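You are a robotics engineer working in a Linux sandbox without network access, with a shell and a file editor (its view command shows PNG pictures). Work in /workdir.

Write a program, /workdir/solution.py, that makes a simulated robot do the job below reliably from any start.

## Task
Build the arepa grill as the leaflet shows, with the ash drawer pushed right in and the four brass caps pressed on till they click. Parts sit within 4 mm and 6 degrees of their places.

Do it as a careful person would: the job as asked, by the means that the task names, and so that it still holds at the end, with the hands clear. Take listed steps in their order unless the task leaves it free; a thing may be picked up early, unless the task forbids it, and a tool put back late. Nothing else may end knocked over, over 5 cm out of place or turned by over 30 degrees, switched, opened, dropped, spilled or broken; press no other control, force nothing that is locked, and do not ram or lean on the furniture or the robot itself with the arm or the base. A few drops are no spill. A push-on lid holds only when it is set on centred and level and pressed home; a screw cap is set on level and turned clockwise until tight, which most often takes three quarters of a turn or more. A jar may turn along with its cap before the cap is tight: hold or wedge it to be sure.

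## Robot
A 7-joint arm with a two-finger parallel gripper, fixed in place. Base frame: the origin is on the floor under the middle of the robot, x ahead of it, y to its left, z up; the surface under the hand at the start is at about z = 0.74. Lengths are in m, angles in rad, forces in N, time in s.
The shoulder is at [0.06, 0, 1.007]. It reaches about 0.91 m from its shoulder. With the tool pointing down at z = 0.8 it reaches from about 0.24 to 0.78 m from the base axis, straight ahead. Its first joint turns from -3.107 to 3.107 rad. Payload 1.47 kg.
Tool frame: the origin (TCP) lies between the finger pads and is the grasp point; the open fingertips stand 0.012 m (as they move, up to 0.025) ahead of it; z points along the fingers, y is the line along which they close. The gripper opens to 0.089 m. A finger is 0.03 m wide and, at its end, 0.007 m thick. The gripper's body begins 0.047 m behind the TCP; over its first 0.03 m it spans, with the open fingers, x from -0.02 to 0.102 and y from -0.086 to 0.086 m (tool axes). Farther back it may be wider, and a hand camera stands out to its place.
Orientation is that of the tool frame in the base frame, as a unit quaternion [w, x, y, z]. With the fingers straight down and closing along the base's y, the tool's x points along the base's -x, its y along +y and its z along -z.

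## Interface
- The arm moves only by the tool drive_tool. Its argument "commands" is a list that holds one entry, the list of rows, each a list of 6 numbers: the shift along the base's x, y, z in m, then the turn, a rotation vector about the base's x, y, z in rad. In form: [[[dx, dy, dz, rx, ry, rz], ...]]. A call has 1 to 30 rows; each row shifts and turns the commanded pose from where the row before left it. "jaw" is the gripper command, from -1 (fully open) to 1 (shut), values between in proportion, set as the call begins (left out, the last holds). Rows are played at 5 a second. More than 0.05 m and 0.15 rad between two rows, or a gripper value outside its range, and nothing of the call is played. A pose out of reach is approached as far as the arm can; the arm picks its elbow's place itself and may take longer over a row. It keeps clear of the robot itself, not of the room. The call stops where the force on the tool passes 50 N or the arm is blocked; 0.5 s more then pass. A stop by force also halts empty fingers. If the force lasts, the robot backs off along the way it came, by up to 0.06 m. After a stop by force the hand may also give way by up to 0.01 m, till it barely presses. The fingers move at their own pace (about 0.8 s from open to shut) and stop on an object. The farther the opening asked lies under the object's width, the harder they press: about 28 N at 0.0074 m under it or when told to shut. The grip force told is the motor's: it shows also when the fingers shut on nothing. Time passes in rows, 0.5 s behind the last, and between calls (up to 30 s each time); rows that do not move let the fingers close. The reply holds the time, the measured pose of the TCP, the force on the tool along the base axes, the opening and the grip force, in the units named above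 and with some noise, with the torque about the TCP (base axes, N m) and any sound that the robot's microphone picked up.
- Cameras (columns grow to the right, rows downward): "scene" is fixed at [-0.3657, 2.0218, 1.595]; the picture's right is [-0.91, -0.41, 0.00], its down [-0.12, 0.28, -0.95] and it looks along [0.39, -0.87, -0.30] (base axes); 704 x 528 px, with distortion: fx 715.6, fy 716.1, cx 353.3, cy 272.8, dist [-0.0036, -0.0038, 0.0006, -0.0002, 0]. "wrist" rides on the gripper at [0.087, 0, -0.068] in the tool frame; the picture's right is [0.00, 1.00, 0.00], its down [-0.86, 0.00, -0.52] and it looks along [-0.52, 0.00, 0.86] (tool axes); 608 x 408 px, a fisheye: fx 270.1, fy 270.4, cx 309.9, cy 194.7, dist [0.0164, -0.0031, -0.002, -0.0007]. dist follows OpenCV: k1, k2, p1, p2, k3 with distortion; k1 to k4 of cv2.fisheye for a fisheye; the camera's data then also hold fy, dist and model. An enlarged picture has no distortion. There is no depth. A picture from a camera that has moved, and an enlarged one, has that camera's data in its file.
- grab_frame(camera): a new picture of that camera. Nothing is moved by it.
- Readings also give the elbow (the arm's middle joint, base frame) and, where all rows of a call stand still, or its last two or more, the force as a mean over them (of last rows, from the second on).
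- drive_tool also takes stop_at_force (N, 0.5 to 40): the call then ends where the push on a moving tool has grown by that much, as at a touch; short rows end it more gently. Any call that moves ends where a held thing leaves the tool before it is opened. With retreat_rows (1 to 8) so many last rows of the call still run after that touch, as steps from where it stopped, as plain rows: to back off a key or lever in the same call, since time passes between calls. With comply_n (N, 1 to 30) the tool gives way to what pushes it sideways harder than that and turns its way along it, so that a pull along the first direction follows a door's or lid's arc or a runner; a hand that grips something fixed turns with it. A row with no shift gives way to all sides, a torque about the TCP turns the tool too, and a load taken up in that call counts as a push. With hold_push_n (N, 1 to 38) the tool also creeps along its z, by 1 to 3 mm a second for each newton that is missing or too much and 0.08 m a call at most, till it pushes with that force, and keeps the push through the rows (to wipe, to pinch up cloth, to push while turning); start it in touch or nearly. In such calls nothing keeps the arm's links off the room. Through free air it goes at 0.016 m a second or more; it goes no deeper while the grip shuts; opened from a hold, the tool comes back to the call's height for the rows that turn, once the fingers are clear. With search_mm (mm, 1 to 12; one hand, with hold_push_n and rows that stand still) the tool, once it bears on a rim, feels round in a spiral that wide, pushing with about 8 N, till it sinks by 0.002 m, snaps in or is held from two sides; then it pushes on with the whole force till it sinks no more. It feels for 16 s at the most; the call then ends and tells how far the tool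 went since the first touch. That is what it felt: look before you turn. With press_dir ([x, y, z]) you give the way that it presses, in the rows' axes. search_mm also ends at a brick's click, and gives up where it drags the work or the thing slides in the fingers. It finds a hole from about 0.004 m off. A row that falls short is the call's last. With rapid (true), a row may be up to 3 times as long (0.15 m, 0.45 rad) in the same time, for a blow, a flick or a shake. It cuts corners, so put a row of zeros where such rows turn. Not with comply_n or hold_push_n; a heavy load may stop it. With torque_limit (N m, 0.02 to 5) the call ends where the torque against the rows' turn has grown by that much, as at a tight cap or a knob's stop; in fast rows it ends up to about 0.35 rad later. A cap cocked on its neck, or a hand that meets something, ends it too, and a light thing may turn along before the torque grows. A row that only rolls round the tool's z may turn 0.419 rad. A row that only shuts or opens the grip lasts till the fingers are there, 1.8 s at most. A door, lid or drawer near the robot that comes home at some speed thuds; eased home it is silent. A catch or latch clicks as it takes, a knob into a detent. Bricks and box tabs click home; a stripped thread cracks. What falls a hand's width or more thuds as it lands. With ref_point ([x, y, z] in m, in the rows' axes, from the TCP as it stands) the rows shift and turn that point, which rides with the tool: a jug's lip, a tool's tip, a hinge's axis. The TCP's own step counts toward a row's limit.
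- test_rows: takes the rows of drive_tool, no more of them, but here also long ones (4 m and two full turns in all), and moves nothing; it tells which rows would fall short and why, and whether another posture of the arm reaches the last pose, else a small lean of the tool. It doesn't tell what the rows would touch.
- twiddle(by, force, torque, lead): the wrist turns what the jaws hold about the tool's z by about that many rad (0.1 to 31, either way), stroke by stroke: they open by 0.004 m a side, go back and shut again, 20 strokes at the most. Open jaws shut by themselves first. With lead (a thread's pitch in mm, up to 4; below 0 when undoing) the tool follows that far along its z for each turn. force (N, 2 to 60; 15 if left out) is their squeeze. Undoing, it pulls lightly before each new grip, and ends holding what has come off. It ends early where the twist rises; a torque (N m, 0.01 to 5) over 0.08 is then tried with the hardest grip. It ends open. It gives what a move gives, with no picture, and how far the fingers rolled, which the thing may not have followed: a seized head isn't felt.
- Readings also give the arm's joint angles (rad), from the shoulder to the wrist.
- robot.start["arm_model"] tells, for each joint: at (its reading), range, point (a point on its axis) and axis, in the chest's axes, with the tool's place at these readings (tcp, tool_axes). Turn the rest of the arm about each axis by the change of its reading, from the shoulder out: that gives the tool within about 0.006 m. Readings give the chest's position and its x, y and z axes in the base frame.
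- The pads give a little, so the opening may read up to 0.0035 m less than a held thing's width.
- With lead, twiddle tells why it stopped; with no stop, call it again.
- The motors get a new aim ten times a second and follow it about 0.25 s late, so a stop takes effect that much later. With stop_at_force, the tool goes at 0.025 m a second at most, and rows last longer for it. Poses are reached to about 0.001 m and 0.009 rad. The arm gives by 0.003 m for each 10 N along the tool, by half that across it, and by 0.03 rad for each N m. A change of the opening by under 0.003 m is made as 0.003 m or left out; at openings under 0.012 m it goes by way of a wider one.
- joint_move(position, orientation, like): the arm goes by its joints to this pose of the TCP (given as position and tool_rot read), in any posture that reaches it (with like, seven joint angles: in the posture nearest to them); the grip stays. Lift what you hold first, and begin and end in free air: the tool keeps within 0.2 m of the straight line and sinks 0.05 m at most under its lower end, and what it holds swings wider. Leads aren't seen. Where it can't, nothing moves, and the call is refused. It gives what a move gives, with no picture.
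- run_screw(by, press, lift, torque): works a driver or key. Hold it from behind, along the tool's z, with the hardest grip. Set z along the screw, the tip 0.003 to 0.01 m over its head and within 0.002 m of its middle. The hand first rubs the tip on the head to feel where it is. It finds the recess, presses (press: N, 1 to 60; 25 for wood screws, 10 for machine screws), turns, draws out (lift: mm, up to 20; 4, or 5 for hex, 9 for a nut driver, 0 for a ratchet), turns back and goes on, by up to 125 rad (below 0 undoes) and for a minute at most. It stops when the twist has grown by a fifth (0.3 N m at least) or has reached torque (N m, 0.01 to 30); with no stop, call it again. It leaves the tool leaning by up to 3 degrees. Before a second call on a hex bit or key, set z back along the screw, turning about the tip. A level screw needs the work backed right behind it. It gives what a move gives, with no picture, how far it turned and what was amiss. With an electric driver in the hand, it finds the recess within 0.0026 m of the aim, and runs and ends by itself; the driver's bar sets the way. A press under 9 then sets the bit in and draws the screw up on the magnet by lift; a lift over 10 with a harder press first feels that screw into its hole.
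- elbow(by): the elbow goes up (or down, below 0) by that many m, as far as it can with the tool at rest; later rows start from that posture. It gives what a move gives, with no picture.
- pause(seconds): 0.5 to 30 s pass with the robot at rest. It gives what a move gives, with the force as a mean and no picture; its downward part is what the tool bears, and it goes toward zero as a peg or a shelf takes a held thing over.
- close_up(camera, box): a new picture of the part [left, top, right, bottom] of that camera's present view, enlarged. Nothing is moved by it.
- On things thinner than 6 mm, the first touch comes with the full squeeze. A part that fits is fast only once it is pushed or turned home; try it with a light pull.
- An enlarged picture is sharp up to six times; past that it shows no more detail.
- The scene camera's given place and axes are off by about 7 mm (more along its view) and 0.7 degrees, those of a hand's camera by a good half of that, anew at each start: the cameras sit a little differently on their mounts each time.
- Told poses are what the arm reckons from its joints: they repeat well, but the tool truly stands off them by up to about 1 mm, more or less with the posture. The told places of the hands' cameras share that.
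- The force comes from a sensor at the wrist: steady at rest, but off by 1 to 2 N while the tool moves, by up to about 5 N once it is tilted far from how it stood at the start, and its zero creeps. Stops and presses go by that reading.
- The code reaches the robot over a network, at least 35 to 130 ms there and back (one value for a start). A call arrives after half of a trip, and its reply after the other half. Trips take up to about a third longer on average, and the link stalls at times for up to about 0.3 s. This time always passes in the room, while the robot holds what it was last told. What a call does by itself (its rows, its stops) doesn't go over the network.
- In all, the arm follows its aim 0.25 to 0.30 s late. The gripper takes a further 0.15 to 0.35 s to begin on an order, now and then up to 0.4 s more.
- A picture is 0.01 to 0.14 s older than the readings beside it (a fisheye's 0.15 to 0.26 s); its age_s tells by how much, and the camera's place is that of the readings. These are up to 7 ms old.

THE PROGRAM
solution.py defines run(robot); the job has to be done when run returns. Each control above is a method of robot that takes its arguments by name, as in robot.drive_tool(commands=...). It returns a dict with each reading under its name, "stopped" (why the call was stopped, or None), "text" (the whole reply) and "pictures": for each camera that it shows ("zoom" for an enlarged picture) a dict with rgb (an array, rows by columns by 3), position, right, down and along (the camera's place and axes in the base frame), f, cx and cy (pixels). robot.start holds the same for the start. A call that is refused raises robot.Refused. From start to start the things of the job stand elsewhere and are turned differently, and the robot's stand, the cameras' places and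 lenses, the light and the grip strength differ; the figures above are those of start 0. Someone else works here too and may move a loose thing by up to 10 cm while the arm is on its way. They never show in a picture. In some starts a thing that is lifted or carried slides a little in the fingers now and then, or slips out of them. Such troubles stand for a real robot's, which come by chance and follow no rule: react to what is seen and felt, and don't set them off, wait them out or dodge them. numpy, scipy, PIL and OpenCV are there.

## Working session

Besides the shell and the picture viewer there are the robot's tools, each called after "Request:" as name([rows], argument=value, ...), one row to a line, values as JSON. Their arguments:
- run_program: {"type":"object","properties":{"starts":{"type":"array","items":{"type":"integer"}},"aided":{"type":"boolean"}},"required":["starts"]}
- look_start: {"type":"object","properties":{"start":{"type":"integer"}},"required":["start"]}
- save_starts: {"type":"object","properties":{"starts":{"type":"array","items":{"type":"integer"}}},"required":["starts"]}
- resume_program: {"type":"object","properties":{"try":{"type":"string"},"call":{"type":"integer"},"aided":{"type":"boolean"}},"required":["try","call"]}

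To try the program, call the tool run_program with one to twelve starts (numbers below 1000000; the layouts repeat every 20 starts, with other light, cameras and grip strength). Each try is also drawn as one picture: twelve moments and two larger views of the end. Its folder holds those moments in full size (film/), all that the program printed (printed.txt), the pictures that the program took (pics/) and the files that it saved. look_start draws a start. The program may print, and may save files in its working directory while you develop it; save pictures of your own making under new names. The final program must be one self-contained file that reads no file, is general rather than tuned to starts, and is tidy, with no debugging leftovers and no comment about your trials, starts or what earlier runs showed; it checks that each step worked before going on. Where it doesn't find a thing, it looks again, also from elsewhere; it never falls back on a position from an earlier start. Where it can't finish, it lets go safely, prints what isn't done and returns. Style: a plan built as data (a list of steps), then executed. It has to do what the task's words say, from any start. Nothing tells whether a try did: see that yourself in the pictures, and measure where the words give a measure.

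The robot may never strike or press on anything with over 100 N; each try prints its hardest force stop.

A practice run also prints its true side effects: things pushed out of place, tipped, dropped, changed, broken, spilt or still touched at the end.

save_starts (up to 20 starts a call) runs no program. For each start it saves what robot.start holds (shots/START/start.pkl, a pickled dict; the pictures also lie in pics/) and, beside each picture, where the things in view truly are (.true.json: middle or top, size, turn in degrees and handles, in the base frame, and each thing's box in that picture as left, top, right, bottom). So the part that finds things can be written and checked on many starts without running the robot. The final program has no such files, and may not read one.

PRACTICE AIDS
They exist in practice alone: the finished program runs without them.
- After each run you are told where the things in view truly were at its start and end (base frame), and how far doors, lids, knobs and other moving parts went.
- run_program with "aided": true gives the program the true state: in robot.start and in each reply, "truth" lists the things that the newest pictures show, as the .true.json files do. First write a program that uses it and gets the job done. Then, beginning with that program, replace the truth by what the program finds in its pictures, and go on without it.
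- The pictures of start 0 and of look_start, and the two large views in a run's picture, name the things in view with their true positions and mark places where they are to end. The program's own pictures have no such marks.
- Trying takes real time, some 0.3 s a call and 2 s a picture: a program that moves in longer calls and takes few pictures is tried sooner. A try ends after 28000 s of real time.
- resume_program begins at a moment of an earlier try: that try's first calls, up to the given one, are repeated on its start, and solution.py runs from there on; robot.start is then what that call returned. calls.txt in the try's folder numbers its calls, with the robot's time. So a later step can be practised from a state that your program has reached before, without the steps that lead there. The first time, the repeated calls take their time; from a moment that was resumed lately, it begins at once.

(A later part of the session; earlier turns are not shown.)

```bash
cd /workdir && cat src/45_scene.py | sed -n 1,400p
```

```text
# ------------------------------------------------------------------------------- what is known

class Thing:
    """A part or a fixture. Its pose is kept relative to what carries it, if anything does."""

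    def __init__(self, name, pose, carrier=None):
        self.name, self.shape, self.carrier = name, SHAPES[name], carrier
        self.pose, self.failed_grips, self.failed_shoves, self.least_support = pose, Counter(), [], SEEN

    @property
    def pose(self):
        return self.local if self.carrier is None else self.carrier.pose @ self.local

    @pose.setter
    def pose(self, pose):
        self.local = pose if self.carrier is None else inv(self.carrier.pose) @ pose

    def hand_over(self, carrier):
        pose, self.carrier = self.pose, carrier
        self.pose = pose

    def corners(self):
        return apply(self.pose, self.shape.corners)

    def middle(self):
        return apply(self.pose, self.shape.middle)


class Scene:
    """The things of the job, the bench's top, and the clutter. The more caution (up to one), the wider a
    berth the hand gives them."""

    def __init__(self, height):
        self.height, self.things, self.caution = height, [], 1.0
        self.to_edge = self.to_clutter = np.ones(GRID.shape[:2])

    def named(self, *names):
        return [thing for thing in self.things if thing.name in names]

    def group(self, thing):
        """A thing and all that it carries."""
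        return [other for other in self.things if thing in (other, other.carrier)]

    def group_shape(self, thing):
        return loaded_shape(thing.name, [(other.name, other.local) for other in self.things if other.carrier is thing])

    def solids(self, without=()):
        return [(thing.shape, thing.pose) for thing in self.things if thing not in without]

    def cover(self, things):
        return np.any([np.zeros(GRID.shape[:2], bool)] + [footprint(t.shape, t.pose) for t in things], axis=0)

    def clutter_heights(self):
        return np.clip(0.08 - 2 * self.to_clutter, 0.08, 0.22)

    def relief(self, without):
        """How high above the bench things stand in each cell."""
        heights = np.where(self.to_clutter < 0, self.clutter_heights(), 0).astype(np.float32)
        for shape, pose in self.solids(without):
            for solid in (apply(pose, solid) for solid in shape.solids):
                under = filled(heights.shape, cell_of(solid))
                heights[under] = np.maximum(heights[under], solid[:, 2].max() - self.height)
        return heights

    def gaps(self, points, solids):
        """About how far each point is from the solids and the bench."""
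        gaps = points[:, 2] - self.height
        for shape, pose in solids:
            local = apply(inv(pose), points)
            near = np.flatnonzero(shape.beside(local, 20 * MM))
            gaps[near] = np.minimum(gaps[near], shape.distance(local[near]))
        return gaps

    def room(self, tool, opening, solids):
        """How much room the hand has to spare among the solids, the clutter and the bench."""
        points, needed = arm_points(tool, opening)
        aside = values_at(self.to_clutter, points) - (30 * self.caution - 20) * MM
        over = points[:, 2] - self.height - values_at(self.clutter_heights(), points)
        gaps = np.minimum(self.gaps(points, solids), np.maximum(aside, over))
        return (gaps - needed * (0.3 + 0.7 * self.caution)).min()


# ---------------------------------------------------------------------------------------- grips

# pose: the tool's pose in the part. entry: the same as the fingers go in and out.
Grip = namedtuple("Grip", "cost pose entry width opening")
LAST_RESORT = 20
QUARTERS, HALVES, TWELFTHS = range(0, 360, 90), (0, 180), range(0, 360, 30)


def grips(point, yaws, width, opening, leans=(0,), cost=0.0):
    """Grips with the fingertips at a point of a part; millimetres and degrees."""
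    poses = [(lean, hand(np.array(point) * MM, yaw * DEG, lean * DEG) @ shift(z=-fingertip(width * MM)))
             for yaw in yaws for lean in leans]
    return [Grip(cost + abs(lean) / 30, pose, pose, width * MM, opening * MM) for lean, pose in poses]


def lying_grips(rest, points, yaws, turns, depths, width, steepest=55):
    """Grips that reach so deep past points of a part that lies in a rest, shifted aside to clear the ground.
    The first points and depths are the best."""
    found, leans = [], [lean * DEG for lean in (0, 20, -20, 35, -35, 45, -45, 55, -55) if abs(lean) <= steepest]
    for point, depth, yaw, lean in itertools.product(points, depths, yaws, leans):
        tip = hand(apply(rest, np.multiply(point, MM)), yaw * DEG, lean) @ shift(z=depth * MM)
        lacking = 15 * MM * abs(np.sin(lean)) + 1.2 * MM - tip[2, 3]
        pose = inv(rest) @ tip @ shift(x=lacking / np.sin(lean) if lacking > 0 else 0, z=-fingertip(width * MM))
        cost = 5 + abs(lean) + points.index(point) / 3 + 2 * depths.index(depth)
        for turned, spare in itertools.product([turn(z=angle * DEG) @ pose for angle in turns], (20, 9)):
            found.append(Grip(cost - spare / 10, turned, turned, width * MM, (width + spare) * MM))
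    return found


def face_grips(offsets=(0,), leans=(0, 25, 45), cost=0.0):
    """Grips on the faces of a panel, at places along its top. Those that lean along it reach a little farther."""
    found = []
    for offset, yaw, lean in itertools.product(offsets, HALVES, leans):
        x, depth = offset + 25 * np.sin(lean * DEG) * np.cos(yaw * DEG), np.interp(abs(lean), [0, 25, 45], [32, 24, 15])
        found += grips((x, 0, PANEL_TOP - depth), [yaw], 3, 26, [lean], cost + abs(offset) / 40)
    return found


def edge_grips(half_length):
    """Grips on the faces of a panel that reach over its ends or its foot."""
    edges = [(shift(x * MM, 0, z * MM) @ turn(y=angle * DEG) @ shift(z=-(PANEL_TOP - 8) * MM), offsets)
             for x, z, angle, offsets in ((half_length, 47, 90, (0, 25, -25)), (-half_length, 47, -90, (0, 25, -25)),
                                          (0, 0, 180, (0, 45, -45)))]
    return [grip._replace(pose=edge @ grip.pose, entry=edge @ grip.pose)
            for edge, offsets in edges for grip in face_grips(offsets, (0, 25, -25), 8)]


def corner_grips(point, slopes, width, opening):
    """Grips that close along a panel, with a corner of the pads at a point (or its twin across the panel), and
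    the fingers at so many degrees to the panel's face."""
    poses = [turn(z=side * DEG) @ shift(*np.multiply(point, MM)) @ turn(x=-slope * DEG)
             @ hand((0, 15 * MM * np.sign(89 - slope), fingertip(width * MM)), yaw * DEG)
             for slope, side, yaw in itertools.product(slopes, HALVES, (90, 270))]
    return [Grip(7 + number / 8 + abs(point[0]) / 20, pose, pose, width * MM, opening * MM)
            for number, pose in enumerate(poses)]


def swung(angle):
    """A side panel's turn about the line of its teeth."""
    return shift(z=(NOTCH_FLOOR + 4) * MM) @ turn(x=angle) @ shift(z=-(NOTCH_FLOOR + 4) * MM)


def dangling_grips(slope, cost=0.0):
    """Grips on a tooth of a side panel that lies flat. The panel swings down as it is lifted."""
    return [grip._replace(cost=grip.cost + cost, pose=swung(np.sign(grip.pose[1, 2]) * (20 - slope) * DEG) @ grip.pose)
            for x in (0, 30, -30) for grip in corner_grips((x, -0.6, NOTCH_FLOOR + 1.7), [slope], 19, 23)]


def ledge_grips():
    """Grips that carry an end panel which lies flat by the ledge that is uppermost."""
    faces = [turn(z=side * DEG) @ shift(0, 2.7 * MM, (LEDGE_TOP - 1.5) * MM) @ turn(x=-90 * DEG) for side in HALVES]
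    upright = [grip for x, lean in itertools.product((0, 22, -22), (0, 20, -20, 35, -35, 48, -48))
               for grip in grips((x, 0, 15 * abs(np.sin(lean * DEG))), HALVES, 3, 20, [lean], 6 + abs(x) / 20)]
    upright += grips((0, 0, 0), (90, 270), 80, 88.8, cost=7)
    return [grip._replace(pose=face @ grip.pose, entry=face @ grip.pose) for face in faces for grip in upright]


def ledge_end_grips():
    """Grips on both ends of an end panel's ledge. They do to take it up from lying flat and to stand it upright."""
    return corner_grips((0, 2.7, LEDGE_TOP - 1.5), (45, 37, 55), 80, 88.8)


def tooth_grips():
    """Grips on the middle tooth of a side panel. They can lean across the panel, and so reach farthest."""
    return [grip for lean in (15, 25, 35)
            for grip in grips((0, 0, NOTCH_FLOOR + 1 + 1.5 * np.tan(lean * DEG)), (90, 270), 19, 23, [lean], 1.5)]


def wall_grips():
    """Grips on the drawer's walls; they do to carry it, but not to slide it in."""
    walls = [((0, DRAWER_BACK - 1.3), 0, 1.0), ((0, DRAWER_FRONT + 1.3), 0, 1.0),
             ((73.5, 14), 90, 0.8), ((-73.5, 14), 90, 0.8)]
    found = []
    for (middle, along, length), side, lean, offset in itertools.product(walls, (0, 180), (0, 20, 35, 48), (0, 20, 42)):
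        yaw = (along + side) * DEG
        x, y = np.array(middle) + (12 - offset * length) * np.array([np.cos(yaw), np.sin(yaw)])
        found += grips((x, y, 4.5 + 15 * np.sin(lean * DEG)), [along + side], 2.6, 26, [lean], 0.5 + offset / 25)
    return found


@lru_cache(maxsize=None)
def rib_grips(sense):
    """Grips on the ribs of the base. A pinch does to slide it (sense 0) but not to turn it; for that the
    fingers stay apart, and bear on the rib from either side like a spanner."""
    found = []
    for middle, along, width in (((0, STOP_Y), 0, 5), ((RAIL_X, 0), 90, 7.2), ((-RAIL_X, 0), 90, 7.2)):
        for yaw, offset in itertools.product((along, along + 180), [0] if sense else range(-40, 41, 20)):
            point = apply(flat(*middle, PLATE_TOP + 2, along * DEG), [offset, 0, 0])
            if sense:
                bearing_on, loose = grips(point, (yaw + 62 * sense, yaw + 48 * sense), 70, 70)
                found.append(bearing_on._replace(entry=loose.pose))
            else:
                found += grips(point, [yaw], width, 26)
    return found


# grips: those with which the part can be put in its place. turns: the yaws that leave it looking the
# same. mouth: how far above its seat it meets the grill. play: how far above its seat it may be let
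# go. lift: how far it is drawn out of its packing.
Kind = namedtuple("Kind", "grips turns mouth play lift")
KINDS = {
    "post": Kind(grips((0, 0, 78), QUARTERS, 22, 42)
                 + lying_grips(RESTS["post"][0], [(0, 0, z) for z in (72, 95, 52, 35)],
                               HALVES, QUARTERS, (7, -1.5), 22),
                 QUARTERS, 20 * MM, 9 * MM, 25 * MM),
    "side panel": Kind(face_grips() + tooth_grips() + face_grips((0, 35, -35), (0, 25, -25), 5)
                       + dangling_grips(90) + dangling_grips(110, LAST_RESORT), HALVES, 95 * MM, 22 * MM, 25 * MM),
    "end panel": Kind(face_grips() + face_grips((0, 30, -30), (0, 25, -25), 5) + ledge_end_grips(),
                      HALVES, 95 * MM, 22 * MM, 25 * MM),
    "drawer": Kind(grips((0, KNOB_Y - 5, 7.5), [-90], 30, 50, (-18,)), [0], 10 * MM, 25 * MM, 10 * MM),
    "grate": Kind(grips((0, 0, 22), (90, 270), 11.4, 40, (0, 20)), HALVES, 67 * MM, 12 * MM, 10 * MM),
    "bar": Kind(grips((0, 0, -4.5), (90, 270), 9.8, 18, (0, 18))
                + lying_grips(RESTS["bar"][0], [(0, y, 0) for y in (0, 25, -25, 45, -45)],
                              [90], HALVES, [4.5], 9.8, 35),
                HALVES, 10 * MM, 5.5 * MM, 15 * MM),
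    "cap": Kind(grips((0, 0, 3), TWELFTHS, 28, 48), TWELFTHS, 8 * MM, 6.5 * MM, 10 * MM),
}
CARRYING_GRIPS = {name: kind.grips for name, kind in KINDS.items()} | {
    "side panel": face_grips((0, 35, -35), (0, 25, -25)) + edge_grips(99.5),
    "end panel": face_grips((0, 30, -30), (0, 25, -25)) + edge_grips(64.5) + ledge_grips() + ledge_end_grips(),
    "drawer": KINDS["drawer"].grips + wall_grips(),
    "cap": (KINDS["cap"].grips + lying_grips(RESTS["cap"][0], [(0, 0, 9)], [0], TWELFTHS, [3.5], 28, 35)
            + [grip for rest in RESTS["cap"][1:]
               for grip in lying_grips(rest, [(0, 0, 6)], HALVES, TWELFTHS, [4.5], 28)])}
MOST_ASKEW = {name: (62 if name in PANELS else 28) * DEG for name in KINDS}
BACK_OFF = shift(z=-58 * MM)


def usable(scene, opening, tool, solids, rise):
    """Whether the hand can come to a pose, work there, and rise from it."""
    return (all(within_reach(pose) for pose in (tool, tool @ BACK_OFF, shift(z=rise) @ tool))
            and all(scene.room(tool @ shift(z=-back * MM), opening, solids) > 0 for back in (0, 28, 58)))


def between_pads(grip):
    """Points in the room that the fingers sweep as they close, in the tool's axes."""
    aside = np.arange(grip.width / 2 + 1 * MM, grip.opening / 2, 1.5 * MM)
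    behind_tips = fingertip(grip.width) - np.array([4, 12, 24]) * MM
    return np.array(list(itertools.product((-12 * MM, 0, 12 * MM), (*aside, *-aside), behind_tips)))


def can_take(scene, part, grip, pose):
    """Whether a grip can be used to lift a part that is so posed, or holds it already."""
    if isinstance(part.carrier, Arm):
        return True
    tool, others = pose @ grip.entry, scene.solids(without=[part])
    return ((grip.cost < LAST_RESORT or scene.caution < 0.2) and handy(tool, askew=MOST_ASKEW[part.name])
            and usable(scene, grip.opening, tool, [*others, (part.shape, pose)], KINDS[part.name].lift)
            and scene.gaps(apply(tool, between_pads(grip)), others).min() > 0)


def choose_grip(scene, part, choices, goals, start=None, bend=WELL_BENT):
    """The best grip that serves where the part is and, with the wrist so much bent, at one of the goals;
    and that goal."""
    start, askew, others = part.pose if start is None else start, MOST_ASKEW[part.name], scene.solids(without=[part])
    taking = start @ np.reshape([grip.entry for grip in choices], (-1, 1, 4, 4))
    leaving = np.array(goals) @ np.reshape([grip.pose for grip in choices], (-1, 1, 4, 4))
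    strain = 3 * np.maximum(25 * DEG - np.minimum(wrist_bend(taking), wrist_bend(leaving)), 0)

    def cost(pair):
        grip, rolls = choices[pair[0]], abs(wrist_roll(taking[pair[0], 0])) + abs(wrist_roll(leaving[tuple(pair)]))
        return grip.cost + 0.3 * rolls + strain[tuple(pair)] + 100 * goals[pair[1]][2, 3] + part.failed_grips[id(grip)]

    @lru_cache(maxsize=None)
    def lifts(number):
        return can_take(scene, part, choices[number], start)

    for i, j in sorted(np.argwhere(handy(taking, askew=askew) & handy(leaving, bend, askew)), key=cost):
        if lifts(i) and usable(scene, choices[i].opening, leaving[i, j], others, KINDS[part.name].mouth + 20 * MM):
            return choices[i], goals[j]
    return None


# ------------------------------------------------------------------------- room on the bench

COARSE = GRID[::2, ::2]


def lattice(x, y, spacing=12):
    """Points that fill a rectangle, given as for box()."""
    (x0, y0, _), (x1, y1, _) = box(x, y, 0)[[0, -1]]
    xs, ys = (np.linspace(a, b, int((b - a) / spacing) + 2) for a, b in ((x0, x1), (y0, y1)))
    return MM * np.array([(x, y, 0) for x in xs for y in ys])


def least_under(field, points, yaws):
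    """For each yaw and each coarse cell: the field's least value under the points, laid there."""
    field, result = field[::2, ::2].astype(np.float32), []
    for yaw in yaws:
        cells = np.rint(apply(turn(z=yaw), points)[:, :2] / (2 * CELL)).astype(int)
        kernel = np.zeros([2 * np.abs(cells).max() + 1] * 2, np.uint8)
        kernel[tuple((cells + len(kernel) // 2).T)] = 1
        result.append(cv2.erode(field, kernel))
    return np.array(result)


def free_spots(scene, part, rest, kept_free):
    """Poses in which a part can lie in a rest on the bench with room round it, the nearest first."""
    others = [thing for thing in scene.things if thing is not part]
    field = np.minimum.reduce([distance_from(scene.cover(others)), distance_from(kept_free) + 15 * MM,
                               scene.to_clutter - 15 * MM, scene.to_edge + 10 * MM])
    size = apply(rest, part.shape.corners).max(axis=0) / MM
    yaws = yaw_of(part.pose @ inv(rest)) + np.array([0] if abs(size[0] - size[1]) < 1 else TWELFTHS) * DEG
    room = least_under(field, lattice(*size[:2]), yaws)[:, ::4, ::4]
    places = COARSE[::4, ::4]
    out = np.linalg.norm(places - SHOULDER[:2], axis=2)
    cost = (np.linalg.norm(places - part.middle()[:2], axis=2) + 0.05 * np.abs(wrap(yaws - yaws[0]))[:, None, None]
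            + 10 * np.maximum(45 * MM - room, 0) + 3 * np.maximum(out - 0.58, 0))
    spots = np.argwhere((room > 10 * MM) & (out > 0.28) & (out < 0.78))
    spots = spots[np.argsort(cost[tuple(spots.T)])[:400]]
    return [flat(*places[i, j], scene.height, yaws[k]) @ rest for k, i, j in spots]


def empty_slots(scene, part):
    """The poses in which a panel can be stood in the rack."""
    rack, others = scene.named("rack")[0], [other for other in scene.named(*PANELS) if other is not part]
    slots = [rack.pose @ place for name, place in PACKED["rack"] if name == part.name and name in PANELS]
    return [slot for slot in slots if all(apart(slot, other.pose)[0] > 30 * MM for other in others)]


def racked(part, spot):
    return part.name in PANELS and tilt_of(spot) < 10 * DEG


Move = namedtuple("Move", "grip release spot")


def releases(part, spot):
    """The poses in which a part can be let go so that it comes to lie in a spot: in it or just over it,
    or, if it is a panel that is to lie flat, raised about one of its edges."""
    poses = [shift(z=drop * MM) @ spot for drop in ([0] if part.name in PANELS else [0, 6, 12])]
    if part.name in PANELS and not racked(part, spot):
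        end, angle = part.shape.corners[:, 0].max(), 65 * DEG
        edges = [(shift(), turn(x=-angle)), (shift(z=PANEL_TOP * MM), turn(x=angle)),
                 (shift(end), turn(z=-angle)), (shift(-end), turn(z=angle))]
        poses += [spot @ edge @ raising @ inv(edge) for edge, raising in edges]
    return [pose @ turn(z=angle * DEG) for pose in poses for angle in KINDS[part.name].turns]


def moves_to(scene, part, start, spots, choices=None):
    """The moves by which a part can be taken from a pose to each of the spots."""
    choices = [grip for grip in choices or CARRYING_GRIPS[part.name] if can_take(scene, part, grip, start)]
    for spot in spots if choices else ():
        bend = STRAINED if racked(part, spot) else WELL_BENT
        choice = choose_grip(scene, part, choices, releases(part, spot), start, bend)
        if choice:
            yield Move(*choice, spot)


def first_move(scene, part, kept_free, suits):
    """The first of the moves that bring a part to lie handily in a free spot that suits; or None."""
    spots = [free_spots(scene, part, rest, kept_free) for rest in RESTS[part.name]]
    good, slots = list(itertools.islice(filter(suits, spots[0]), 120)), list(filter(suits, empty_slots(scene, part)))
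    for move in moves_to(scene, part, part.pose, good + slots):
        return move
    staging, elsewhere = (moves_to(scene, part, part.pose, some[::5]) for some in spots), None
    for move in itertools.chain(*(itertools.islice(moves, 80 // len(spots) ** 2) for moves in staging)):
        if any(moves_to(scene, part, move.spot, good[::5] + slots)):
            return move
        elsewhere = elsewhere or apart(move.spot, part.pose)[0] > 20 * MM and move
    return elsewhere


def lies_flat(part):
    return part.name in PANELS and abs(part.pose[2, 1]) > np.cos(25 * DEG)


def pushing_poses(part, skin, yaw):
    """Where the shut fingers can begin to move a part toward a yaw: on top of a panel that lies flat,
    else behind the part."""
    middle, low = part.middle(), skin[:, 2].min()
    if lies_flat(part):
        places = [apply(part.pose, part.shape.middle + (x * MM, 0, z * MM)) + (0, 0, 5 * MM)
                  for x in (0, 25, -25, 50, -50) for z in (5, 30, -33)]
    else:
        along = flat(*middle[:2], 0, yaw)
        behind = apply(inv(along), skin)[:, 0].min() - 22 * MM
        places = [apply(along, [behind, 0, z]) for z in (low + 3 * MM, middle[2])]
    return [hand(place + (0, 0, 15 * MM * np.sin(lean * DEG)), yaw + side * DEG, lean * DEG) @ shift(z=-fingertip(0))
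            for place, lean, side in itertools.product(places, (0, 25, 45), QUARTERS)]


def shoves(scene, part):
    """The poses between which the shut fingers can move a part out of a tight place: first to where it can
    be gripped, and to the roomiest place first."""
    others, skin = scene.solids(without=[part]), apply(part.pose, part.shape.skin(part.shape.radius / 12))
    room = distance_from(scene.relief([part]) > skin[:, 2].min() - scene.height + 10 * MM)
    room = np.minimum.reduce([room, scene.to_edge - 40 * MM, scene.to_clutter - 50 * MM])
    tightest, options = min(scene.gaps(skin + (0, 0, 4 * MM), others).min(), 0) - 1 * MM, []
    for yaw in np.arange(0, 360, 15) * DEG:
        ahead = turn(z=yaw)[:3, 0]
        if any(ahead @ unit(failed) > np.cos(25 * DEG) for failed in part.failed_shoves):
            continue
        for step in range(1, 17):
            way = 10 * MM * step * ahead
            cluttered = values_at(scene.to_clutter, skin + way).min() < min(values_at(scene.to_clutter, skin).min(), 0)
            if cluttered or scene.gaps(skin + way + (0, 0, 4 * MM), others).min() < tightest:
```

```bash
cd /workdir && cat dev/p.sh dev/q.sh dev/st.py dev/h8.py dev/resume.py; ls runs | tail -12; grep -n "def overhang" -A28 src/37_search.py
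```

```text
#!/bin/sh
# dev/p.sh RUN_START 'from pattern' nlines
f=/workdir/runs/$1*/printed.txt; n=$(grep -n -m1 "$2" $f | cut -d: -f1); tail -n +$n $f | grep -v SOUND | head -${3:-30} | sed 's/  */ /g; s/ cpu[0-9]* real.*//' | cut -c1-${4:-170}
#!/bin/sh
# dev/q.sh RUN_START [from line pattern] [n] -> condensed recovery story
f=/workdir/runs/$1*/printed.txt; n=$(grep -n -m1 "${2:-HARNESS}" $f | cut -d: -f1)
tail -n +$n $f | grep -v "SOUND\|^  s[0-9]\|views 3\|^  elbow\|unfold\|harness drop\|vs truth\|^ *END\|^    c[0-9]* t.*touch" | sed 's/  */ /g; s/ cpu[0-9]* real.*//; s/ |.*//; s/HUNT.*\(c[0-9]*\) t.*/H\1/; s/views [0-9]*://; s/\(side\|end\) panel/P/g; s/ stretch.*//; s/ caution.*//; s/\.[0-9]\([] ]\)/\1/g' | head -${3:-40} | tr '\n' ';' | cut -c1-${4:-2600}; echo
# st('017_start60',604) -> scene of a state dump; plan(scene) draws it from above
exec(open('/workdir/dev/fl.py').read())
def st(run,call=None):
    f=sorted(glob.glob(f'/workdir/runs/{run}/state_*.pkl'))[-1] if call is None else f'/workdir/runs/{run}/state_{call:04d}.pkl'
    D=pickle.load(open(f,'rb')); sc=Scene(D['height']); sc.to_edge=D['edge'].astype(float); sc.to_clutter=D['clutter'].astype(float)
    sc.things=[Thing(n,P) for n,P,c in D['things']]
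    for t,(n,P,c) in zip(sc.things,D['things']):
        if isinstance(c,int): t.hand_over(sc.things[c])
    sc.fitted=[sc.things[i] for i in D['fitted']]; sc.base=sc.named('base')[0]; sc.D=D; return sc
def plan(sc,k=1):
    r=sc.relief([]); im=np.dstack([np.clip(60+r*1400,0,255)]*3).astype(np.uint8); im[sc.to_edge<0]//=3; im[sc.to_clutter<0,2]=0
    return cv2.resize(im[::-1,::-1],None,fx=k,fy=k,interpolation=0)

# ---- harness: grips face-held panels wrongly (as if they had slid), misjudges the base before the drawer's push
_H={'done':set(),'rng':None,'push':0}
_reach0=Builder.reach_in
def _reach(b,tool):
    if _H['rng'] is None: _H['rng']=np.random.default_rng(int(b.arm.robot.start['pictures']['wrist']['rgb'].astype(np.int64).sum()))
    rng=_H['rng']; part=b.part
    if part and part.name in PANELS and b.held_by.width<.004 and id(part) not in _H['done'] and part.carrier is not None:
        _H['done'].add(id(part))
        if rng.random()<.7:
            x,z,a=rng.uniform(-22,22),rng.uniform(0,12),rng.uniform(-14,14)
            P=part.pose; t=shift(*(P[:3,0]*x*MM+[0,0,z*MM]))@tool@turn(y=a*DEG)
            if usable(b.scene,b.held_by.opening,t,b.scene.solids(),.03): print(f"  HARNESS grip off {x:.0f} {z:.0f} {a:.0f}"); tool=t
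    return _reach0(b,tool)
Builder.reach_in=_reach
_pd0=Builder.push_drawer
def _pd(b):
    if not _H['push']: _H['push']=1; b.base.pose=b.base.pose@shift(y=.006); print('  HARNESS base off')
    _pd0(b)
PLAN=PLAN[:11]
_m0=Builder.mount
Builder.mount=lambda b,n,s,w,f:_m0(b,n,s,w,_pd if n=='drawer' else f)
# python dev/resume.py RUN CALL -> solution.py that carries on from that state
import sys,base64,zlib,os,pickle
raw=open(f'/workdir/runs/{sys.argv[1]}/state_{int(sys.argv[2]):04d}.pkl','rb').read()
open('/tmp/res.py','w').write(f'''
import base64 as _b64,zlib as _zl
_D=_pk.loads(_zl.decompress(_b64.b64decode({base64.b64encode(zlib.compress(raw))!r})))
_init0=Builder.__init__
def _init(self,robot):
    if 'wrist' not in robot.start.get('pictures',{{}}): robot.start=dict(robot.start,pictures=robot.grab_frame(camera='wrist')['pictures'])
    _init0(self,robot); sc=self.scene; sc.height=_D['height']; self.arm.mount_error=_D['err']
    sc.to_edge=_D['edge'].astype(float); sc.to_clutter=_D['clutter'].astype(float)
    sc.things=[Thing(n,P) for n,P,c in _D['things']]
    for t,(n,P,c) in zip(sc.things,_D['things']):
        if isinstance(c,int): t.hand_over(sc.things[c])
    self.base=sc.named('base')[0]; self.fitted=[sc.things[i] for i in _D['fitted']]; _S['calls']+={int(sys.argv[2])}
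    self.arm.look()
    if _D.get('part') and sc.things[_D['part']] not in self.fitted:
        self.part=sc.things[_D['part']]; self.astray=True; self.taken_from=self.part.pose; self.held_by=KINDS[self.part.name].grips[0]
Builder.__init__=_init
PLAN=PLAN[_D['step']:{sys.argv[3] if len(sys.argv)>3 else ''}]
''')
os.system('/workdir/mk.sh /tmp/res.py')
030_start204
030_start206
030_start210
030_start211
031_start205
031_start207
031_start208
031_start209
031_start212
031_start213
031_start215
031_start218
21:def overhang(view, pose, end):
22-    """How far a panel that stands on the bench is off along its length, by where the orange of its top ends.
23-    The camera looks along it, toward the end that should lie at that x."""
24-    runs = np.sign(end) * np.arange(-35, 41) * MM
25-    top = view.project(apply(pose, [(end + run, 0, PANEL_TOP * MM) for run in runs]))
26-    across = top[view.shows(top), None] + np.outer(np.arange(-14, 15), [1, 0])
27-    redness = tint(sample(view.rgb, across).astype(float), 0, 1).max(axis=1)
28-    return runs[np.cumsum(redness - 0.55 * redness.max()).argmax()]
29-
30-
31-class Overhead(View):
32-    """A view of the bench, redrawn as if the camera had looked straight down, with the edges, the brass
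33-    and the orange in it that belong neither to the bench's paint nor to a known thing."""
34-
35-    SIZE, SLANTS = 600, 12
36-
37-    def __init__(self, view, scene, part):
38-        def masks(*names):
39-            return grown(hidden_by(self, [(t.shape, t.pose) for t in scene.named(*names) if t is not part]), 2 * CELL)
40-
41-        half, focal, eye = self.SIZE / 2, view.focal[0], view.pose[:3, 3]
42-        places = np.dstack([*(np.mgrid[:self.SIZE, :self.SIZE][::-1] - half) / focal, np.ones((self.SIZE, self.SIZE))])
43-        places = eye + places * [1, -1, -1] * (eye[2] - scene.height)
44-        pixels = view.project(places)
45-        super().__init__(dict(rgb=sample(view.rgb, pixels), f=focal, cx=half, cy=half, position=eye,
46-                              right=[1, 0, 0], down=[0, -1, 0], along=[0, 0, -1]), [], np.eye(4))
47-        self.seen = (view.shows(pixels) & ~grown(hidden_by(self, view.hand), 2 * CELL)
48-                     & (values_at(scene.to_clutter, places) > 0))
49-        colours = cv2.GaussianBlur(self.rgb.astype(np.float32), (0, 0), 1)
```

```bash
cd /workdir && cat src/40_arm.py
```

```text
# ------------------------------------------------------------------------------------------ arm

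FULL_OPENING = 0.0888
SHOULDER = np.array([0.06, 0.0, 1.007])
CAMERA_SLANT = 31 * DEG
WELL_BENT, STRAINED = 12 * DEG, -15 * DEG
STILL = np.zeros(6)


class Trouble(Exception):
    """A step did not go as it should."""


class OutOfReach(Trouble):
    """The arm could not follow, as when a joint is at its end."""


def hand(point, yaw, lean=0.0):
    """A tool pose, fingers down. The camera is on the side that yaw points to; lean swings the
    fingers toward that side."""
    return flat(*point, yaw) @ turn(x=np.pi) @ turn(y=lean)


def heading(tool):
    """The yaw of a tool pose."""
    return np.arctan2(tool[0, 1], -tool[1, 1])


def bearing(pose):
    """The direction from the shoulder to a pose, seen from above."""
    return np.arctan2(pose[1, 3], pose[0, 3] - SHOULDER[0])


def wrist_roll(tool):
    """About how far the last joint is turned in this pose."""
    return wrap(bearing(tool @ shift(z=-0.2)) - heading(tool))


def stretch(tool):
    """How far the wrist is from the shoulder in this pose."""
    axis = tool[:3, 2]
    out = tool[:3, 3] - 0.247 * axis - SHOULDER
    return np.hypot(np.linalg.norm(np.cross(out, axis)) - 0.076, out @ axis)


def wrist_of(tools):
    """About where the wrist is in these poses, seen from the shoulder."""
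    axis, place = tools[..., :3, 2], tools[..., :3, 3] - SHOULDER
    out = place * [1, 1, 0]
    return place - 0.247 * axis - 0.076 * unit(out - (out * axis).sum(axis=-1, keepdims=True) * axis)


def wrist_bend(tools):
    """About how far the tool points down from the forearm in these poses. Near zero the wrist locks."""
    axis, wrist = tools[..., :3, 2], wrist_of(tools)
    span = np.linalg.norm(wrist, axis=-1)
    forearm = np.arcsin(wrist[..., 2] / span) - np.arccos(np.minimum((span ** 2 + 0.0347) / (0.7024 * span), 1))
    return forearm - 12.7 * DEG - np.arctan2(axis[..., 2], (axis * unit(wrist * [1, 1, 0])).sum(axis=-1))


WRIST = lathe((20, -46), (38, -33), (50, 0), sides=16) * MM


def arm_points(tool, opening):
    """Points on the hand and under the wrist, and how much room each one needs."""
    points, needed = hand_points(round(opening, 3))
    wrist = SHOULDER + wrist_of(tool) + WRIST
    return np.vstack([apply(tool, points), wrist]), np.r_[needed, np.full(len(wrist), 8 * MM)]


def handy(tools, bend=WELL_BENT, askew=28 * DEG):
    """Whether tool poses lean little enough, have the fingers about level with each other, and leave the wrist bent."""
    steep, level = tools[..., 2, 2] < -np.cos(62 * DEG), np.abs(tools[..., 2, 1]) < np.sin(askew)
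    return steep & level & (wrist_bend(tools) > bend)


def within_reach(tool):
    return 0.14 < stretch(tool) < 0.638 and abs(wrist_roll(tool)) < 163 * DEG


def pulled_in(tool):
    """The pose, shifted level toward the arm's base, or away from it, as far as the reach demands."""
    for _ in range(100):
        if 0.16 < stretch(tool) < 0.638:
            break
        tool = shift(*np.sign(0.4 - stretch(tool)) * 4 * MM * unit(tool[:2, 3] - SHOULDER[:2])) @ tool
    return tool


class Arm:
    """The robot's controls in terms of poses."""

    def __init__(self, robot):
        self.robot, self.sounds, self.cramped = robot, "", False
        self.read(robot.start)
        self.aim = self.pose
        self.mount_error = np.eye(4)
        self.wide = View(robot.start["pictures"]["wrist"], [], self.mount_error)
        self.mount = inv(self.pose) @ self.wide.told

    def read(self, reply):
        self.pose = shift(*reply["position"])
        self.pose[:3, :3] = Rotation.from_quat(np.roll(reply["tool_rot"], -1)).as_matrix()
        self.opening, self.torque = reply["grip_width"], reply["wrist_torque"]
        self.twisted, self.roll = abs(reply["joint angles"][2]) > 35 * DEG, reply["joint angles"][-1]
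        self.elbow, self.stopped, self.text = np.array(reply["elbow"]), reply["stopped"], reply["text"]
        self.sounds += reply.get("heard", "")

    def drive(self, rows, **options):
        """Plays the rows; tells whether all of them were played."""
        for first in range(0, len(rows), 30):
            some = rows[first:first + 30]
            self.read(self.robot.drive_tool(commands=[[list(map(float, row)) for row in some]], **options))
            if self.stopped or "out of reach" in self.text:
                self.aim = self.pose
                if self.stopped:
                    return False
                self.cramped = True
                raise OutOfReach("a pose is out of reach")
            for row in some:
                self.aim = stepped(self.aim, row)
        return True

    def rows_through(self, goals, pace):
        """Rows that lead through the poses, each leg eased in and out, within the wrist's roll."""
        rows, start, roll = [], self.aim, self.roll
        for goal in goals:
            swing = wrap(heading(goal) - heading(start))
            roll += wrap(wrist_roll(goal) - wrist_roll(start) + swing) - swing
            if abs(roll) > 185 * DEG:
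                swing, roll = swing + np.sign(roll) * 2 * np.pi, wrap(roll)
            rest = step_between(start, stepped(goal, np.r_[0, 0, 0, 0, 0, -swing]))
            distance, angle = np.linalg.norm(rest[:3]), abs(swing) + np.linalg.norm(rest[3:])
            count = int(max(distance / 0.048, angle / 0.145) / pace) + 1
            shares = np.r_[0.5, np.ones(count - 1), 0.5] if count > 1 else np.ones(1)
            last = start
            for done in np.cumsum(shares) / shares.sum():
                here = stepped(stepped(start, rest * done), np.r_[0, 0, 0, 0, 0, swing * done])
                rows.append(step_between(last, here))
                last = here
            start = goal
        return rows

    def poses_through(self, goals, pace):
        return list(itertools.accumulate(self.rows_through(goals, pace), stepped, initial=self.aim))

    def move(self, *goals, pace=1.0, opening=None):
        """Goes through free air and comes to rest."""
        options = {} if opening is None else {"jaw": 1 - 2 * opening / FULL_OPENING}
        if not self.drive(self.rows_through(goals, pace) + [STILL, STILL], **options):
            raise Trouble("the arm was stopped on its way")
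        self.aim = self.pose

    def settle(self, goal):
        """Goes through free air to a pose near by, and corrects what is left over."""
        for _ in range(3):
            distance, angle = apart(self.pose, goal)
            if distance < 0.6 * MM and angle < 0.5 * DEG:
                break
            self.move(goal, pace=0.5)

    def feel(self, goal, force, stride=5 * MM, **options):
        """Goes straight and slowly toward a pose till the push has grown by force; tells whether
        it got there."""
        step = step_between(self.aim, goal)
        count = int(max(np.linalg.norm(step[:3]) / stride, np.linalg.norm(step[3:]) / 0.05)) + 1
        return self.drive([step / count] * count, stop_at_force=force, **options)

    def grip(self, opening):
        self.drive([STILL], jaw=1 - 2 * opening / FULL_OPENING)

    def lift_elbow(self):
        """Brings the elbow back to the top, if it has swung out sideways."""
        out = turn(z=bearing(self.pose @ shift(z=-0.25)))
        if abs((self.elbow - SHOULDER) @ out[:3, 1]) > 0.08:
            self.read(self.robot.elbow(by=0.3))
            self.aim = self.pose

    def unfold(self, goal):
        """Goes to a pose with the elbow straight up, whatever the posture was."""
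        like = [float(bearing(goal)), 0, 0, 1.5, 0, 1.5, float(wrist_roll(goal))]
        orientation = np.roll(Rotation.from_matrix(goal[:3, :3]).as_quat(), 1)
        with suppress(self.robot.Refused):
            self.read(self.robot.joint_move(position=goal[:3, 3].tolist(), orientation=orientation.tolist(), like=like))
        self.aim, self.cramped = self.pose, False

    def view(self, picture):
        return View(picture, [(finger_shape(round(self.opening, 3)), self.pose)], self.mount_error)

    def look(self):
        """The hand camera's whole picture."""
        self.wide = self.view(self.robot.grab_frame(camera="wrist")["pictures"]["wrist"])
        self.mount = inv(self.pose) @ self.wide.told
        return self.wide

    def look_at(self, points, margin=8):
        """An enlarged picture that holds the points."""
        size = np.array(self.wide.rgb.shape[1::-1])
        pixels = self.wide.lens(apply(inv(self.pose @ self.mount @ self.mount_error), points))
        pixels = np.clip(pixels, self.wide.centre - 190, self.wide.centre + 190)
        middle = (pixels.min(axis=0) + pixels.max(axis=0)) / 2
        half = np.maximum(np.ptp(pixels, axis=0) / 2 + margin, 45)
        frame = np.r_[np.maximum(middle - half, 0), np.minimum(middle + half, size)]
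        return self.view(self.robot.close_up(camera="wrist", box=[int(v) for v in frame])["pictures"]["zoom"])
```

```bash
cd /workdir && dev/p.sh 031_start218 'HARNESS grip off 7' 50 200; ls runs/031_start218/state* | tail -20
```

```text
 HARNESS grip off 7 11 3
 s70 c274 end panel (held) sup 0.81/101 d[-1.5 0.5 3.3][-0.2 -0.1 0.0] vs truth [8.6 2.1 6.8] yaw -0.3 tilt 3 slid [-10.4 0.1 10.0]
 s71 c274 base sup 0.73/596 d[0.4 -0.0 0.0][0.0 0.0 0.1] vs truth [0.6 0.0 3.6] yaw -0.2 tilt 0
 c276 t533 at [562.5 60.9 970.5] F[0.7 -0.1 -1.7] w2.7 touch 
end panel 1 of 2: the end panel did not go down
 square up c277
== end panel 1 of 2 c277 t534
 s72 c279 end panel (held) sup 0.86/105 d[-1.9 0.2 2.4][-0.0 -0.1 0.1] vs truth [6.2 1.3 4.3] yaw -0.3 tilt 3 slid [-9.8 0.1 10.0]
 s73 c279 base sup 0.73/602 d[-0.1 -0.2 0.0][0.0 0.0 -0.0] vs truth [0.3 0.1 3.6] yaw -0.2 tilt 0
end panel 1 of 2: the end panel has slid in the fingers
 square up c279
== end panel 1 of 2 c279 t536
 s74 c281 end panel (held) sup 0.85/96 d[-1.1 -0.5 0.7][0.0 -0.2 -0.0] vs truth [5.0 1.5 4.1] yaw -0.3 tilt 3 slid [-9.9 0.3 10.4]
 s75 c281 base sup 0.76/594 d[-0.3 0.4 0.0][0.0 0.0 0.0] vs truth [0.6 0.5 3.6] yaw -0.2 tilt 0
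end panel 1 of 2: the end panel has slid in the fingers
 square up c281
== end panel 1 of 2 c281 t538
 s76 c283 end panel (held) sup 0.85/108 d[-0.6 0.3 0.7][0.0 -0.2 0.0] vs truth [4.2 0.5 3.2] yaw -0.3 tilt 3 slid [-9.6 -0.1 10.1]
 s77 c283 base sup 0.74/599 d[0.2 -0.5 0.0][0.0 0.0 0.0] vs truth [0.2 0.1 3.6] yaw -0.2 tilt 0
end panel 1 of 2: the end panel has slid in the fingers
 let go at [-563.7 122.3 9.7] F[0.4 -0.4 -3.3] w2.7
 HUNT end panel c287 t551 from [544 510 789]
 views 3: 0.91 [547 486 7] t97 | 0.58 [548 486 7] t83 | 0.45* [560 60 81] t0
 views 6: 0.91 [547 485 8] t97 | 0.61 [547 485 8] t83
 vs truth [0.2 -0.6 -0.3] tilt 97
== end panel 1 of 2 c300 t576
 take end panel [531.2 529.2 753.5] cost 7.5 lean 60 w 80 stretch 0.565 roll -79
 s78 c302 end panel sup 0.82/232 d[0.5 -0.2 -0.9][0.0 0.0 0.0] vs truth [0.6 -0.8 -1.3] yaw 0.0 tilt 97
 c307 t594 at [543.8 495.0 797.0] F[0.4 -0.2 -3.7] w80.0 None OUT OF REACH
 new keys {'out of reach, approached as far as the arm can': 'row 1'}
 elbow c306 1.3s [-1 66 48 82 26 41 -108] > [18 56 19 79 58 54 -122]
 s79 c309 end panel (held) sup 0.64>0.64>0.67>0.68/77 d[0.2 0.3 0.9][0.1 0.9 -0.3] vs truth [-0.0 -0.2 -0.3] yaw 0.1 tilt 0 slid [0.8 0.6 0.7]
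 s80 c309 base sup 0.70>0.70/734 d[-0.2 -0.0 0.0][0.0 0.0 -0.1] vs truth [-0.0 0.2 3.6] yaw -0.3 tilt 0
 c314 t611 at [553.7 77.6 907.6] F[0.4 -0.1 -2.0] w80.0 touch 
end panel 1 of 2: the end panel did not go down
== end panel 1 of 2 c315 t612
 s81 c317 end panel (held) sup 0.79/78 d[0.3 0.1 -0.4][0.0 -0.1 0.0] vs truth [-1.5 6.0 -1.1] yaw -0.5 tilt 13 slid [1.5 0.1 0.0]
 s82 c317 base sup 0.65>0.65/546 d[-0.1 0.1 0.0][0.0 0.0 0.1] vs truth [0.1 0.4 3.6] yaw -0.3 tilt 0
 c322 t623 at [553.2 77.8 907.6] F[0.1 -0.4 -2.2] w80.0 touch 
end panel 1 of 2: the end panel did not go down
== end panel 1 of 2 c323 t624
 s83 c325 end panel (held) sup 0.73/78 d[-0.1 0.1 0.3][-0.0 -0.2 0.0] vs truth [-1.3 6.0 -0.8] yaw -0.5 tilt 13 slid [1.6 0.0 0.7]
 s84 c325 base sup 0.65>0.65/548 d[0.3 -0.1 0.0][0.0 0.0 -0.0] vs truth [0.0 0.1 3.6] yaw -0.3 tilt 0
 c331 t637 at [554.9 77.3 896.6] F[0.4 -1.1 -3.7] w80.0 touch 
end panel 1 of 2: the end panel did not go down
 let go at [-563.9 120.4 9.9] F[0.3 -0.2 -3.5] w80.0
 HUNT end panel c336 t649 from [543 510 789]
 views 3: 0.92 [549 497 7] t97 | 0.61 [549 497 7] t83 | 0.41* [552 487 8] t97
 views 6: 0.89 [549 496 8] t97 | 0.60 [549 496 8] t83 | 0.41* [553 487 6] t97
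 vs truth [0.9 -0.8 -0.8] tilt 97
runs/031_start218/state_0002.pkl
runs/031_start218/state_0037.pkl
runs/031_start218/state_0145.pkl
runs/031_start218/state_0163.pkl
runs/031_start218/state_0178.pkl
runs/031_start218/state_0191.pkl
runs/031_start218/state_0204.pkl
runs/031_start218/state_0232.pkl
runs/031_start218/state_0244.pkl
runs/031_start218/state_0263.pkl
runs/031_start218/state_0277.pkl
runs/031_start218/state_0279.pkl
runs/031_start218/state_0281.pkl
runs/031_start218/state_0287.pkl
runs/031_start218/state_0300.pkl
runs/031_start218/state_0315.pkl
runs/031_start218/state_0323.pkl
runs/031_start218/state_0336.pkl
runs/031_start218/state_0348.pkl
runs/031_start218/state_0364.pkl
```

```bash
cd /workdir && dev/p.sh 031_start212 'HARNESS grip off -18' 50 200; cat dev/spy.py | head -80
```

```text
 HARNESS grip off -18 3 5
 s74 c285 end panel (held) sup 0.78/81 d[-0.0 -0.2 1.0][-0.2 -0.1 0.3] vs truth [-14.7 -3.7 3.7] yaw -0.0 tilt 6 slid [15.1 0.5 4.6]
 s75 c285 base sup 0.63>0.63/524 d[0.0 0.5 0.0][0.0 0.0 0.1] vs truth [0.4 0.3 3.8] yaw 0.3 tilt 0
 c289 t551 at [584.3 -186.7 973.4] F[-0.6 -0.8 -1.3] w2.7 touch 
end panel 2 of 2: the end panel did not go down
 square up c290
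 c294 t566 at [410.3 -150.1 836.7] F[-0.3 -0.5 -2.1] w2.7 touch 
 overhang c298 -13 end 64
 overhang c300 -7 end 64
== end panel 2 of 2 c303 t578
 s76 c305 end panel (held) sup 0.60>0.60>0.61>0.66/86 d[1.1 -0.4 -1.6][0.2 0.2 0.4] vs truth [-37.7 -11.1 1.7] yaw 0.3 tilt 0 slid [40.0 -0.1 0.6]
 s77 c305 base sup 0.62>0.62/521 d[0.1 0.1 0.0][0.0 0.0 0.1] vs truth [0.3 0.2 3.8] yaw 0.4 tilt 0
 c309 t590 at [584.3 -186.7 964.0] F[-0.6 -0.9 -1.7] w2.7 touch 
end panel 2 of 2: the end panel did not go down
 square up c310
 c314 t605 at [410.6 -149.1 826.8] F[-0.6 -0.8 -2.4] w2.7 touch 
 overhang c318 -2 end 64
 overhang c320 -1 end 64
== end panel 2 of 2 c323 t616
 s78 c325 end panel (held) sup 0.59>0.59>0.62>0.61/86 d[0.8 0.2 -1.6][0.6 0.2 0.0] vs truth [-40.6 -11.4 1.5] yaw -0.5 tilt 1 slid [43.4 0.5 0.0]
 s79 c325 base sup 0.62>0.62/533 d[-0.1 0.2 0.0][0.0 0.0 -0.0] vs truth [0.5 0.4 3.8] yaw 0.4 tilt 0
 c328 t628 at [583.3 -186.7 964.0] F[-0.5 -1.0 -1.2] w2.7 touch 
end panel 2 of 2: the end panel did not go down
 square up c329
 c333 t644 at [411.9 -150.4 826.9] F[-0.3 -0.4 -1.9] w2.7 touch 
 overhang c337 -2 end 64
 overhang c339 -2 end 64
== end panel 2 of 2 c342 t655
 s80 c344 end panel (held) sup 0.57>0.58>0.60>0.38/85 d[0.6 -0.7 -2.2][-0.1 -0.2 0.1] vs truth [-43.3 -12.4 2.2] yaw 0.4 tilt 0 slid [45.5 0.1 0.0]
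 s81 c344 base sup 0.56>0.56/513 d[0.0 -0.2 0.0][0.0 0.0 -0.0] vs truth [0.3 0.3 3.8] yaw 0.4 tilt 0
end panel 2 of 2: the end panel has slid in the fingers
 c346 t671 at [371.1 -129.5 828.6] F[0.3 -1.3 -1.9] w2.7 touch 
 let go at [-9.8 -235.6 12.7] F[0.3 -1.3 -1.9] w2.7
 HUNT end panel c348 t674 from [350 -136 792]
 unfold c359
 views 3: 0.84 [374 -165 8] t97 | 0.59 [374 -165 8] t83 | 0.37* [583 -185 81] t1
 views 6: 0.87 [373 -165 8] t97 | 0.57 [373 -165 8] t83
 vs truth [-0.6 -0.3 -0.1] tilt 97
== end panel 2 of 2 c363 t705
 shift end panel tilt 97 to [345 463 753] tilt 97 drop 0 lean 7>58 cpu61
 take end panel [328.1 -176.3 753.8] cost 6.0 lean 7 w 3 stretch 0.293 roll -130
 s82 c366 end panel sup 0.69>0.68/318 d[0.5 -0.5 -0.9][0.0 0.0 0.0] vs truth [-0.2 -0.7 -1.1] yaw -0.2 tilt 97
 c369 t730 at [361.8 -169.1 776.0] F[0.0 -0.9 0.7] w19.5 touch 
 let go at [-585.8 -46.0 9.3] F[-0.1 -1.2 -2.2] w4.0
 HUNT end panel c375 t746 from [390 450 747]
 unfold c375
 views 3: 0.86 [392 453 7] t97 | 0.58 [392 453 7] t83 | 0.00* [374 -166 7] t97
 views 6: 0.87 [393 452 8] t97 | 0.53 [393 452 8] t83
 vs truth [-0.4 -0.5 -0.4] tilt 97
 shift end panel tilt 97 to [374 480 753] tilt 97 drop 0 lean 7>7 cpu80

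# ---- development only: logging
import pickle as _pk, time as _time
_T0=_time.time()
_S={'step':0,'n':0,'robot':None,'fits':[],'calls':0,'clock':0,'truth':None}
def _f(a,k=1000,d=1): return '['+' '.join(f'{x*k:.{d}f}' for x in a)+']'
_read0=Arm.read
def _read(self,reply):
    _read0(self,reply); self.force=np.array(reply.get("mean force", reply["wrist_force"])); _S['clock']=reply.get('clock',0)
    extra={k:v for k,v in reply.items() if 'sound' in k or 'heard' in k}
    if reply.get('stopped') or extra or 'out of reach' in reply['text']:
        print(f"    c{_S['calls']} t{_S['clock']:.0f} at {_f(reply['position'])} F{_f(self.force,1)} w{self.opening*1000:.1f} {'touch' if 'as much as was asked' in (reply.get('stopped') or '') else reply.get('stopped')} {extra or ''}",'OUT OF REACH' if 'out of reach' in reply['text'] else '')
    new={k for k in set(reply)-_S.setdefault('keys',set(reply)) if not k.startswith(('stopped in','mean','joints all'))}
    if new: print('    new keys',{k:reply[k] for k in new if k!='pictures'}); _S['keys']|=new
Arm.read=_read
class _Robot:
    def __init__(s,r): s._r=r; s.start=r.start; s.Refused=r.Refused
    def __getattr__(s,n):
        f=getattr(s._r,n)
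        def g(**k):
            _S['calls']+=1; r=f(**k)
            if 'truth' in r: _S['truth']=r['truth']
            for w in ('click','thud','crack','heard','sound'):
                if w in r['text'].lower(): print(f"    c{_S['calls']} SOUND",[l for l in r['text'].splitlines() if w in l.lower()]); break
            open('texts.txt','a').write(f"--{_S['calls']} {n} { {a:b for a,b in k.items() if a!='commands'} }\n{r['text']}\n")
            return r
        return g
_sight0=Builder.sight
def _sight(self,thing,view,spread,pivot=None,**k):
    before=thing.pose; rs=[]
    global fit
    f0=fit
    def f1(*a,**kk):
        r=f0(*a,**kk); rs.append(r); return r
    fit=f1
    try: ok=_sight0(self,thing,view,spread,pivot,**k)
    finally: fit=f0
    r=min(rs,key=lambda r:np.abs(r.pose-thing.pose).sum()) if ok else max(rs,key=lambda r:r.support)
    P=np.eye(4) if pivot is None else pivot
    d=step_between(np.eye(4),inv(before@P)@r.pose@P); _S['n']+=1
    tr=''
    if _S['truth']:
        c=apply(r.pose,thing.shape.middle); key={'side panel':'notched','end panel':'ledged'}.get(thing.name,thing.name)
        ts=[t for t in _S['truth'] if key in t['name']]
        if ts:
            t=min(ts,key=lambda t:np.linalg.norm(c-t['centre'])); tr=f" vs truth {_f(c-t['centre'])} yaw {wrap(yaw_of(r.pose)/DEG-t['yaw'],90):.1f} tilt {t['tilt']}"
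            if thing is self.held: tr+=f" slid {_f(self.arm.pose[:3,:3].T@(t['centre']-apply(self.arm.pose@inv(self.held_by.pose),thing.shape.middle)))}"
    print(f"  s{_S['n']} c{_S['calls']} {thing.name}{' (held)' if thing is self.held else ''} sup {'>'.join('%.2f'%x.support for x in rs)}/{r.samples}{'' if ok else ' UNSEEN'} d{_f(d[:3])}{_f(d[3:],1/DEG)}{tr}")
    _pk.dump(dict(name=thing.name,rgb=cv2.imencode('.jpg',view.rgb,[1,97])[1],focal=view.focal,centre=view.centre,fisheye=view.fisheye,pose=view.pose,told=view.told,tool=self.arm.pose,opening=self.arm.opening,
        before=before,after=r.pose,spread=spread,pivot=pivot,group=[(t.name,inv(thing.pose)@t.pose) for t in self.scene.group(thing)],
        others=[(t.name,t.pose) for t in self.scene.things if t not in self.scene.group(thing)]),open(f"s{_S['n']:03d}.pkl",'wb'))
    return ok
Builder.sight=_sight
def _wrap(cls,name,show):
    f=getattr(cls,name)
    def g(self,*a,**k):
        show(self,*a); return f(self,*a,**k)
    setattr(cls,name,g)
_wrap(Builder,'take',lambda s,p,g:print(f"  take {p.name} {_f(p.pose[:3,3])} cost {g.cost:.1f} lean {180-tilt_of(p.pose@g.entry)/DEG:.0f} w {g.width*1e3:.0f} stretch {stretch(p.pose@g.entry):.3f} roll {wrist_roll(p.pose@g.entry)/DEG:.0f}"))
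_sw0=Builder.sight_swing
def _sw(s):
    try: _sw0(s)
    finally: print(f"  swing: tilt {tilt_of(s.held.pose)/DEG:.0f} tool lean {180-tilt_of(s.arm.pose)/DEG:.0f} w{s.arm.opening*1000:.1f}")
Builder.sight_swing=_sw
_wrap(Builder,'square_up',lambda s:print(f"  square up c{_S['calls']}"))
_ov0=overhang
def overhang(view,pose,end):
    r=_ov0(view,pose,end); print(f"  overhang c{_S['calls']} {r*1000:.0f} end {end*1000:.0f}"); return r
_wrap(Builder,'shove',lambda s,p:print(f"  shove {p.name} c{_S['calls']} caution {s.scene.caution:.2f}"))
_wrap(Builder,'drag',lambda s,k,r:print(f"  drag {k} {len(r)} from {_f(r[0][:2,3])} {yaw_of(r[0])/DEG:.0f} to {_f(r[-1][:2,3])} {yaw_of(r[-1])/DEG:.0f}"))
_wrap(Builder,'let_go',lambda s,*a:print(f"  let go at {_f((inv(s.base.pose)@s.held.pose)[:3,3])} F{_f(s.arm.force,1)} w{s.arm.opening*1000:.1f}"))
_push0=Builder.push
def _push(self,c,w,r,f,done):
    def d(s): print(f"  push short {s*1000:.1f} F{_f(self.arm.force,1)} {self.arm.sounds}"); return done(s)
    return _push0(self,c,w,r,f,d)
Builder.push=_push
_wrap(Builder,'place_base',lambda s:print(f"  height {s.scene.height:.4f} mount {_f(s.arm.mount_error[:3,3])}"))
def _dump(b,**more):
    T=b.scene.things
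    _pk.dump(dict(height=b.scene.height,err=b.arm.mount_error,things=[(t.name,t.pose,None if t.carrier is None else 'arm' if t.carrier is b.arm else T.index(t.carrier)) for t in T],
```

```bash
cd /workdir && ls runs/031_start212/pics | grep -E "^(29[0-9]|30[0-9]|31[0-9]|32[0-9])" | head -30; ls runs/031_start208/pics | grep -E "^(37[0-9]|38[0-9]|39[0-9])"; cat mont.py
```

```text
292_zoom.json
292_zoom.png
301_wrist.json
301_wrist.png
303_wrist.json
303_wrist.png
308_zoom.json
308_zoom.png
318_zoom.json
318_zoom.png
320_zoom.json
320_zoom.png
328_zoom.json
328_zoom.png
371_zoom.json
371_zoom.png
373_zoom.json
373_zoom.png
380_zoom.json
380_zoom.png
387_zoom.json
387_zoom.png
389_zoom.json
389_zoom.png
397_zoom.json
397_zoom.png
import sys,glob
from PIL import Image, ImageDraw
# usage: mont.py cols size files...
cols=int(sys.argv[1]); sz=int(sys.argv[2]); fs=sys.argv[3:]
ims=[Image.open(f).convert('RGB') for f in fs]
ims=[i.resize((sz,int(sz*i.height/i.width)),Image.LANCZOS) for i in ims]
h=max(i.height for i in ims); rows=(len(ims)+cols-1)//cols
o=Image.new('RGB',(sz*cols,h*rows))
for k,(i,f) in enumerate(zip(ims,fs)):
    i=i.point(lambda v:int(255*(v/255)**0.7))
    ImageDraw.Draw(i).text((3,3),f.split('/')[-1],fill=(255,255,0)); o.paste(i,((k%cols)*sz,(k//cols)*h))
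o.save('pics/m.png')
```

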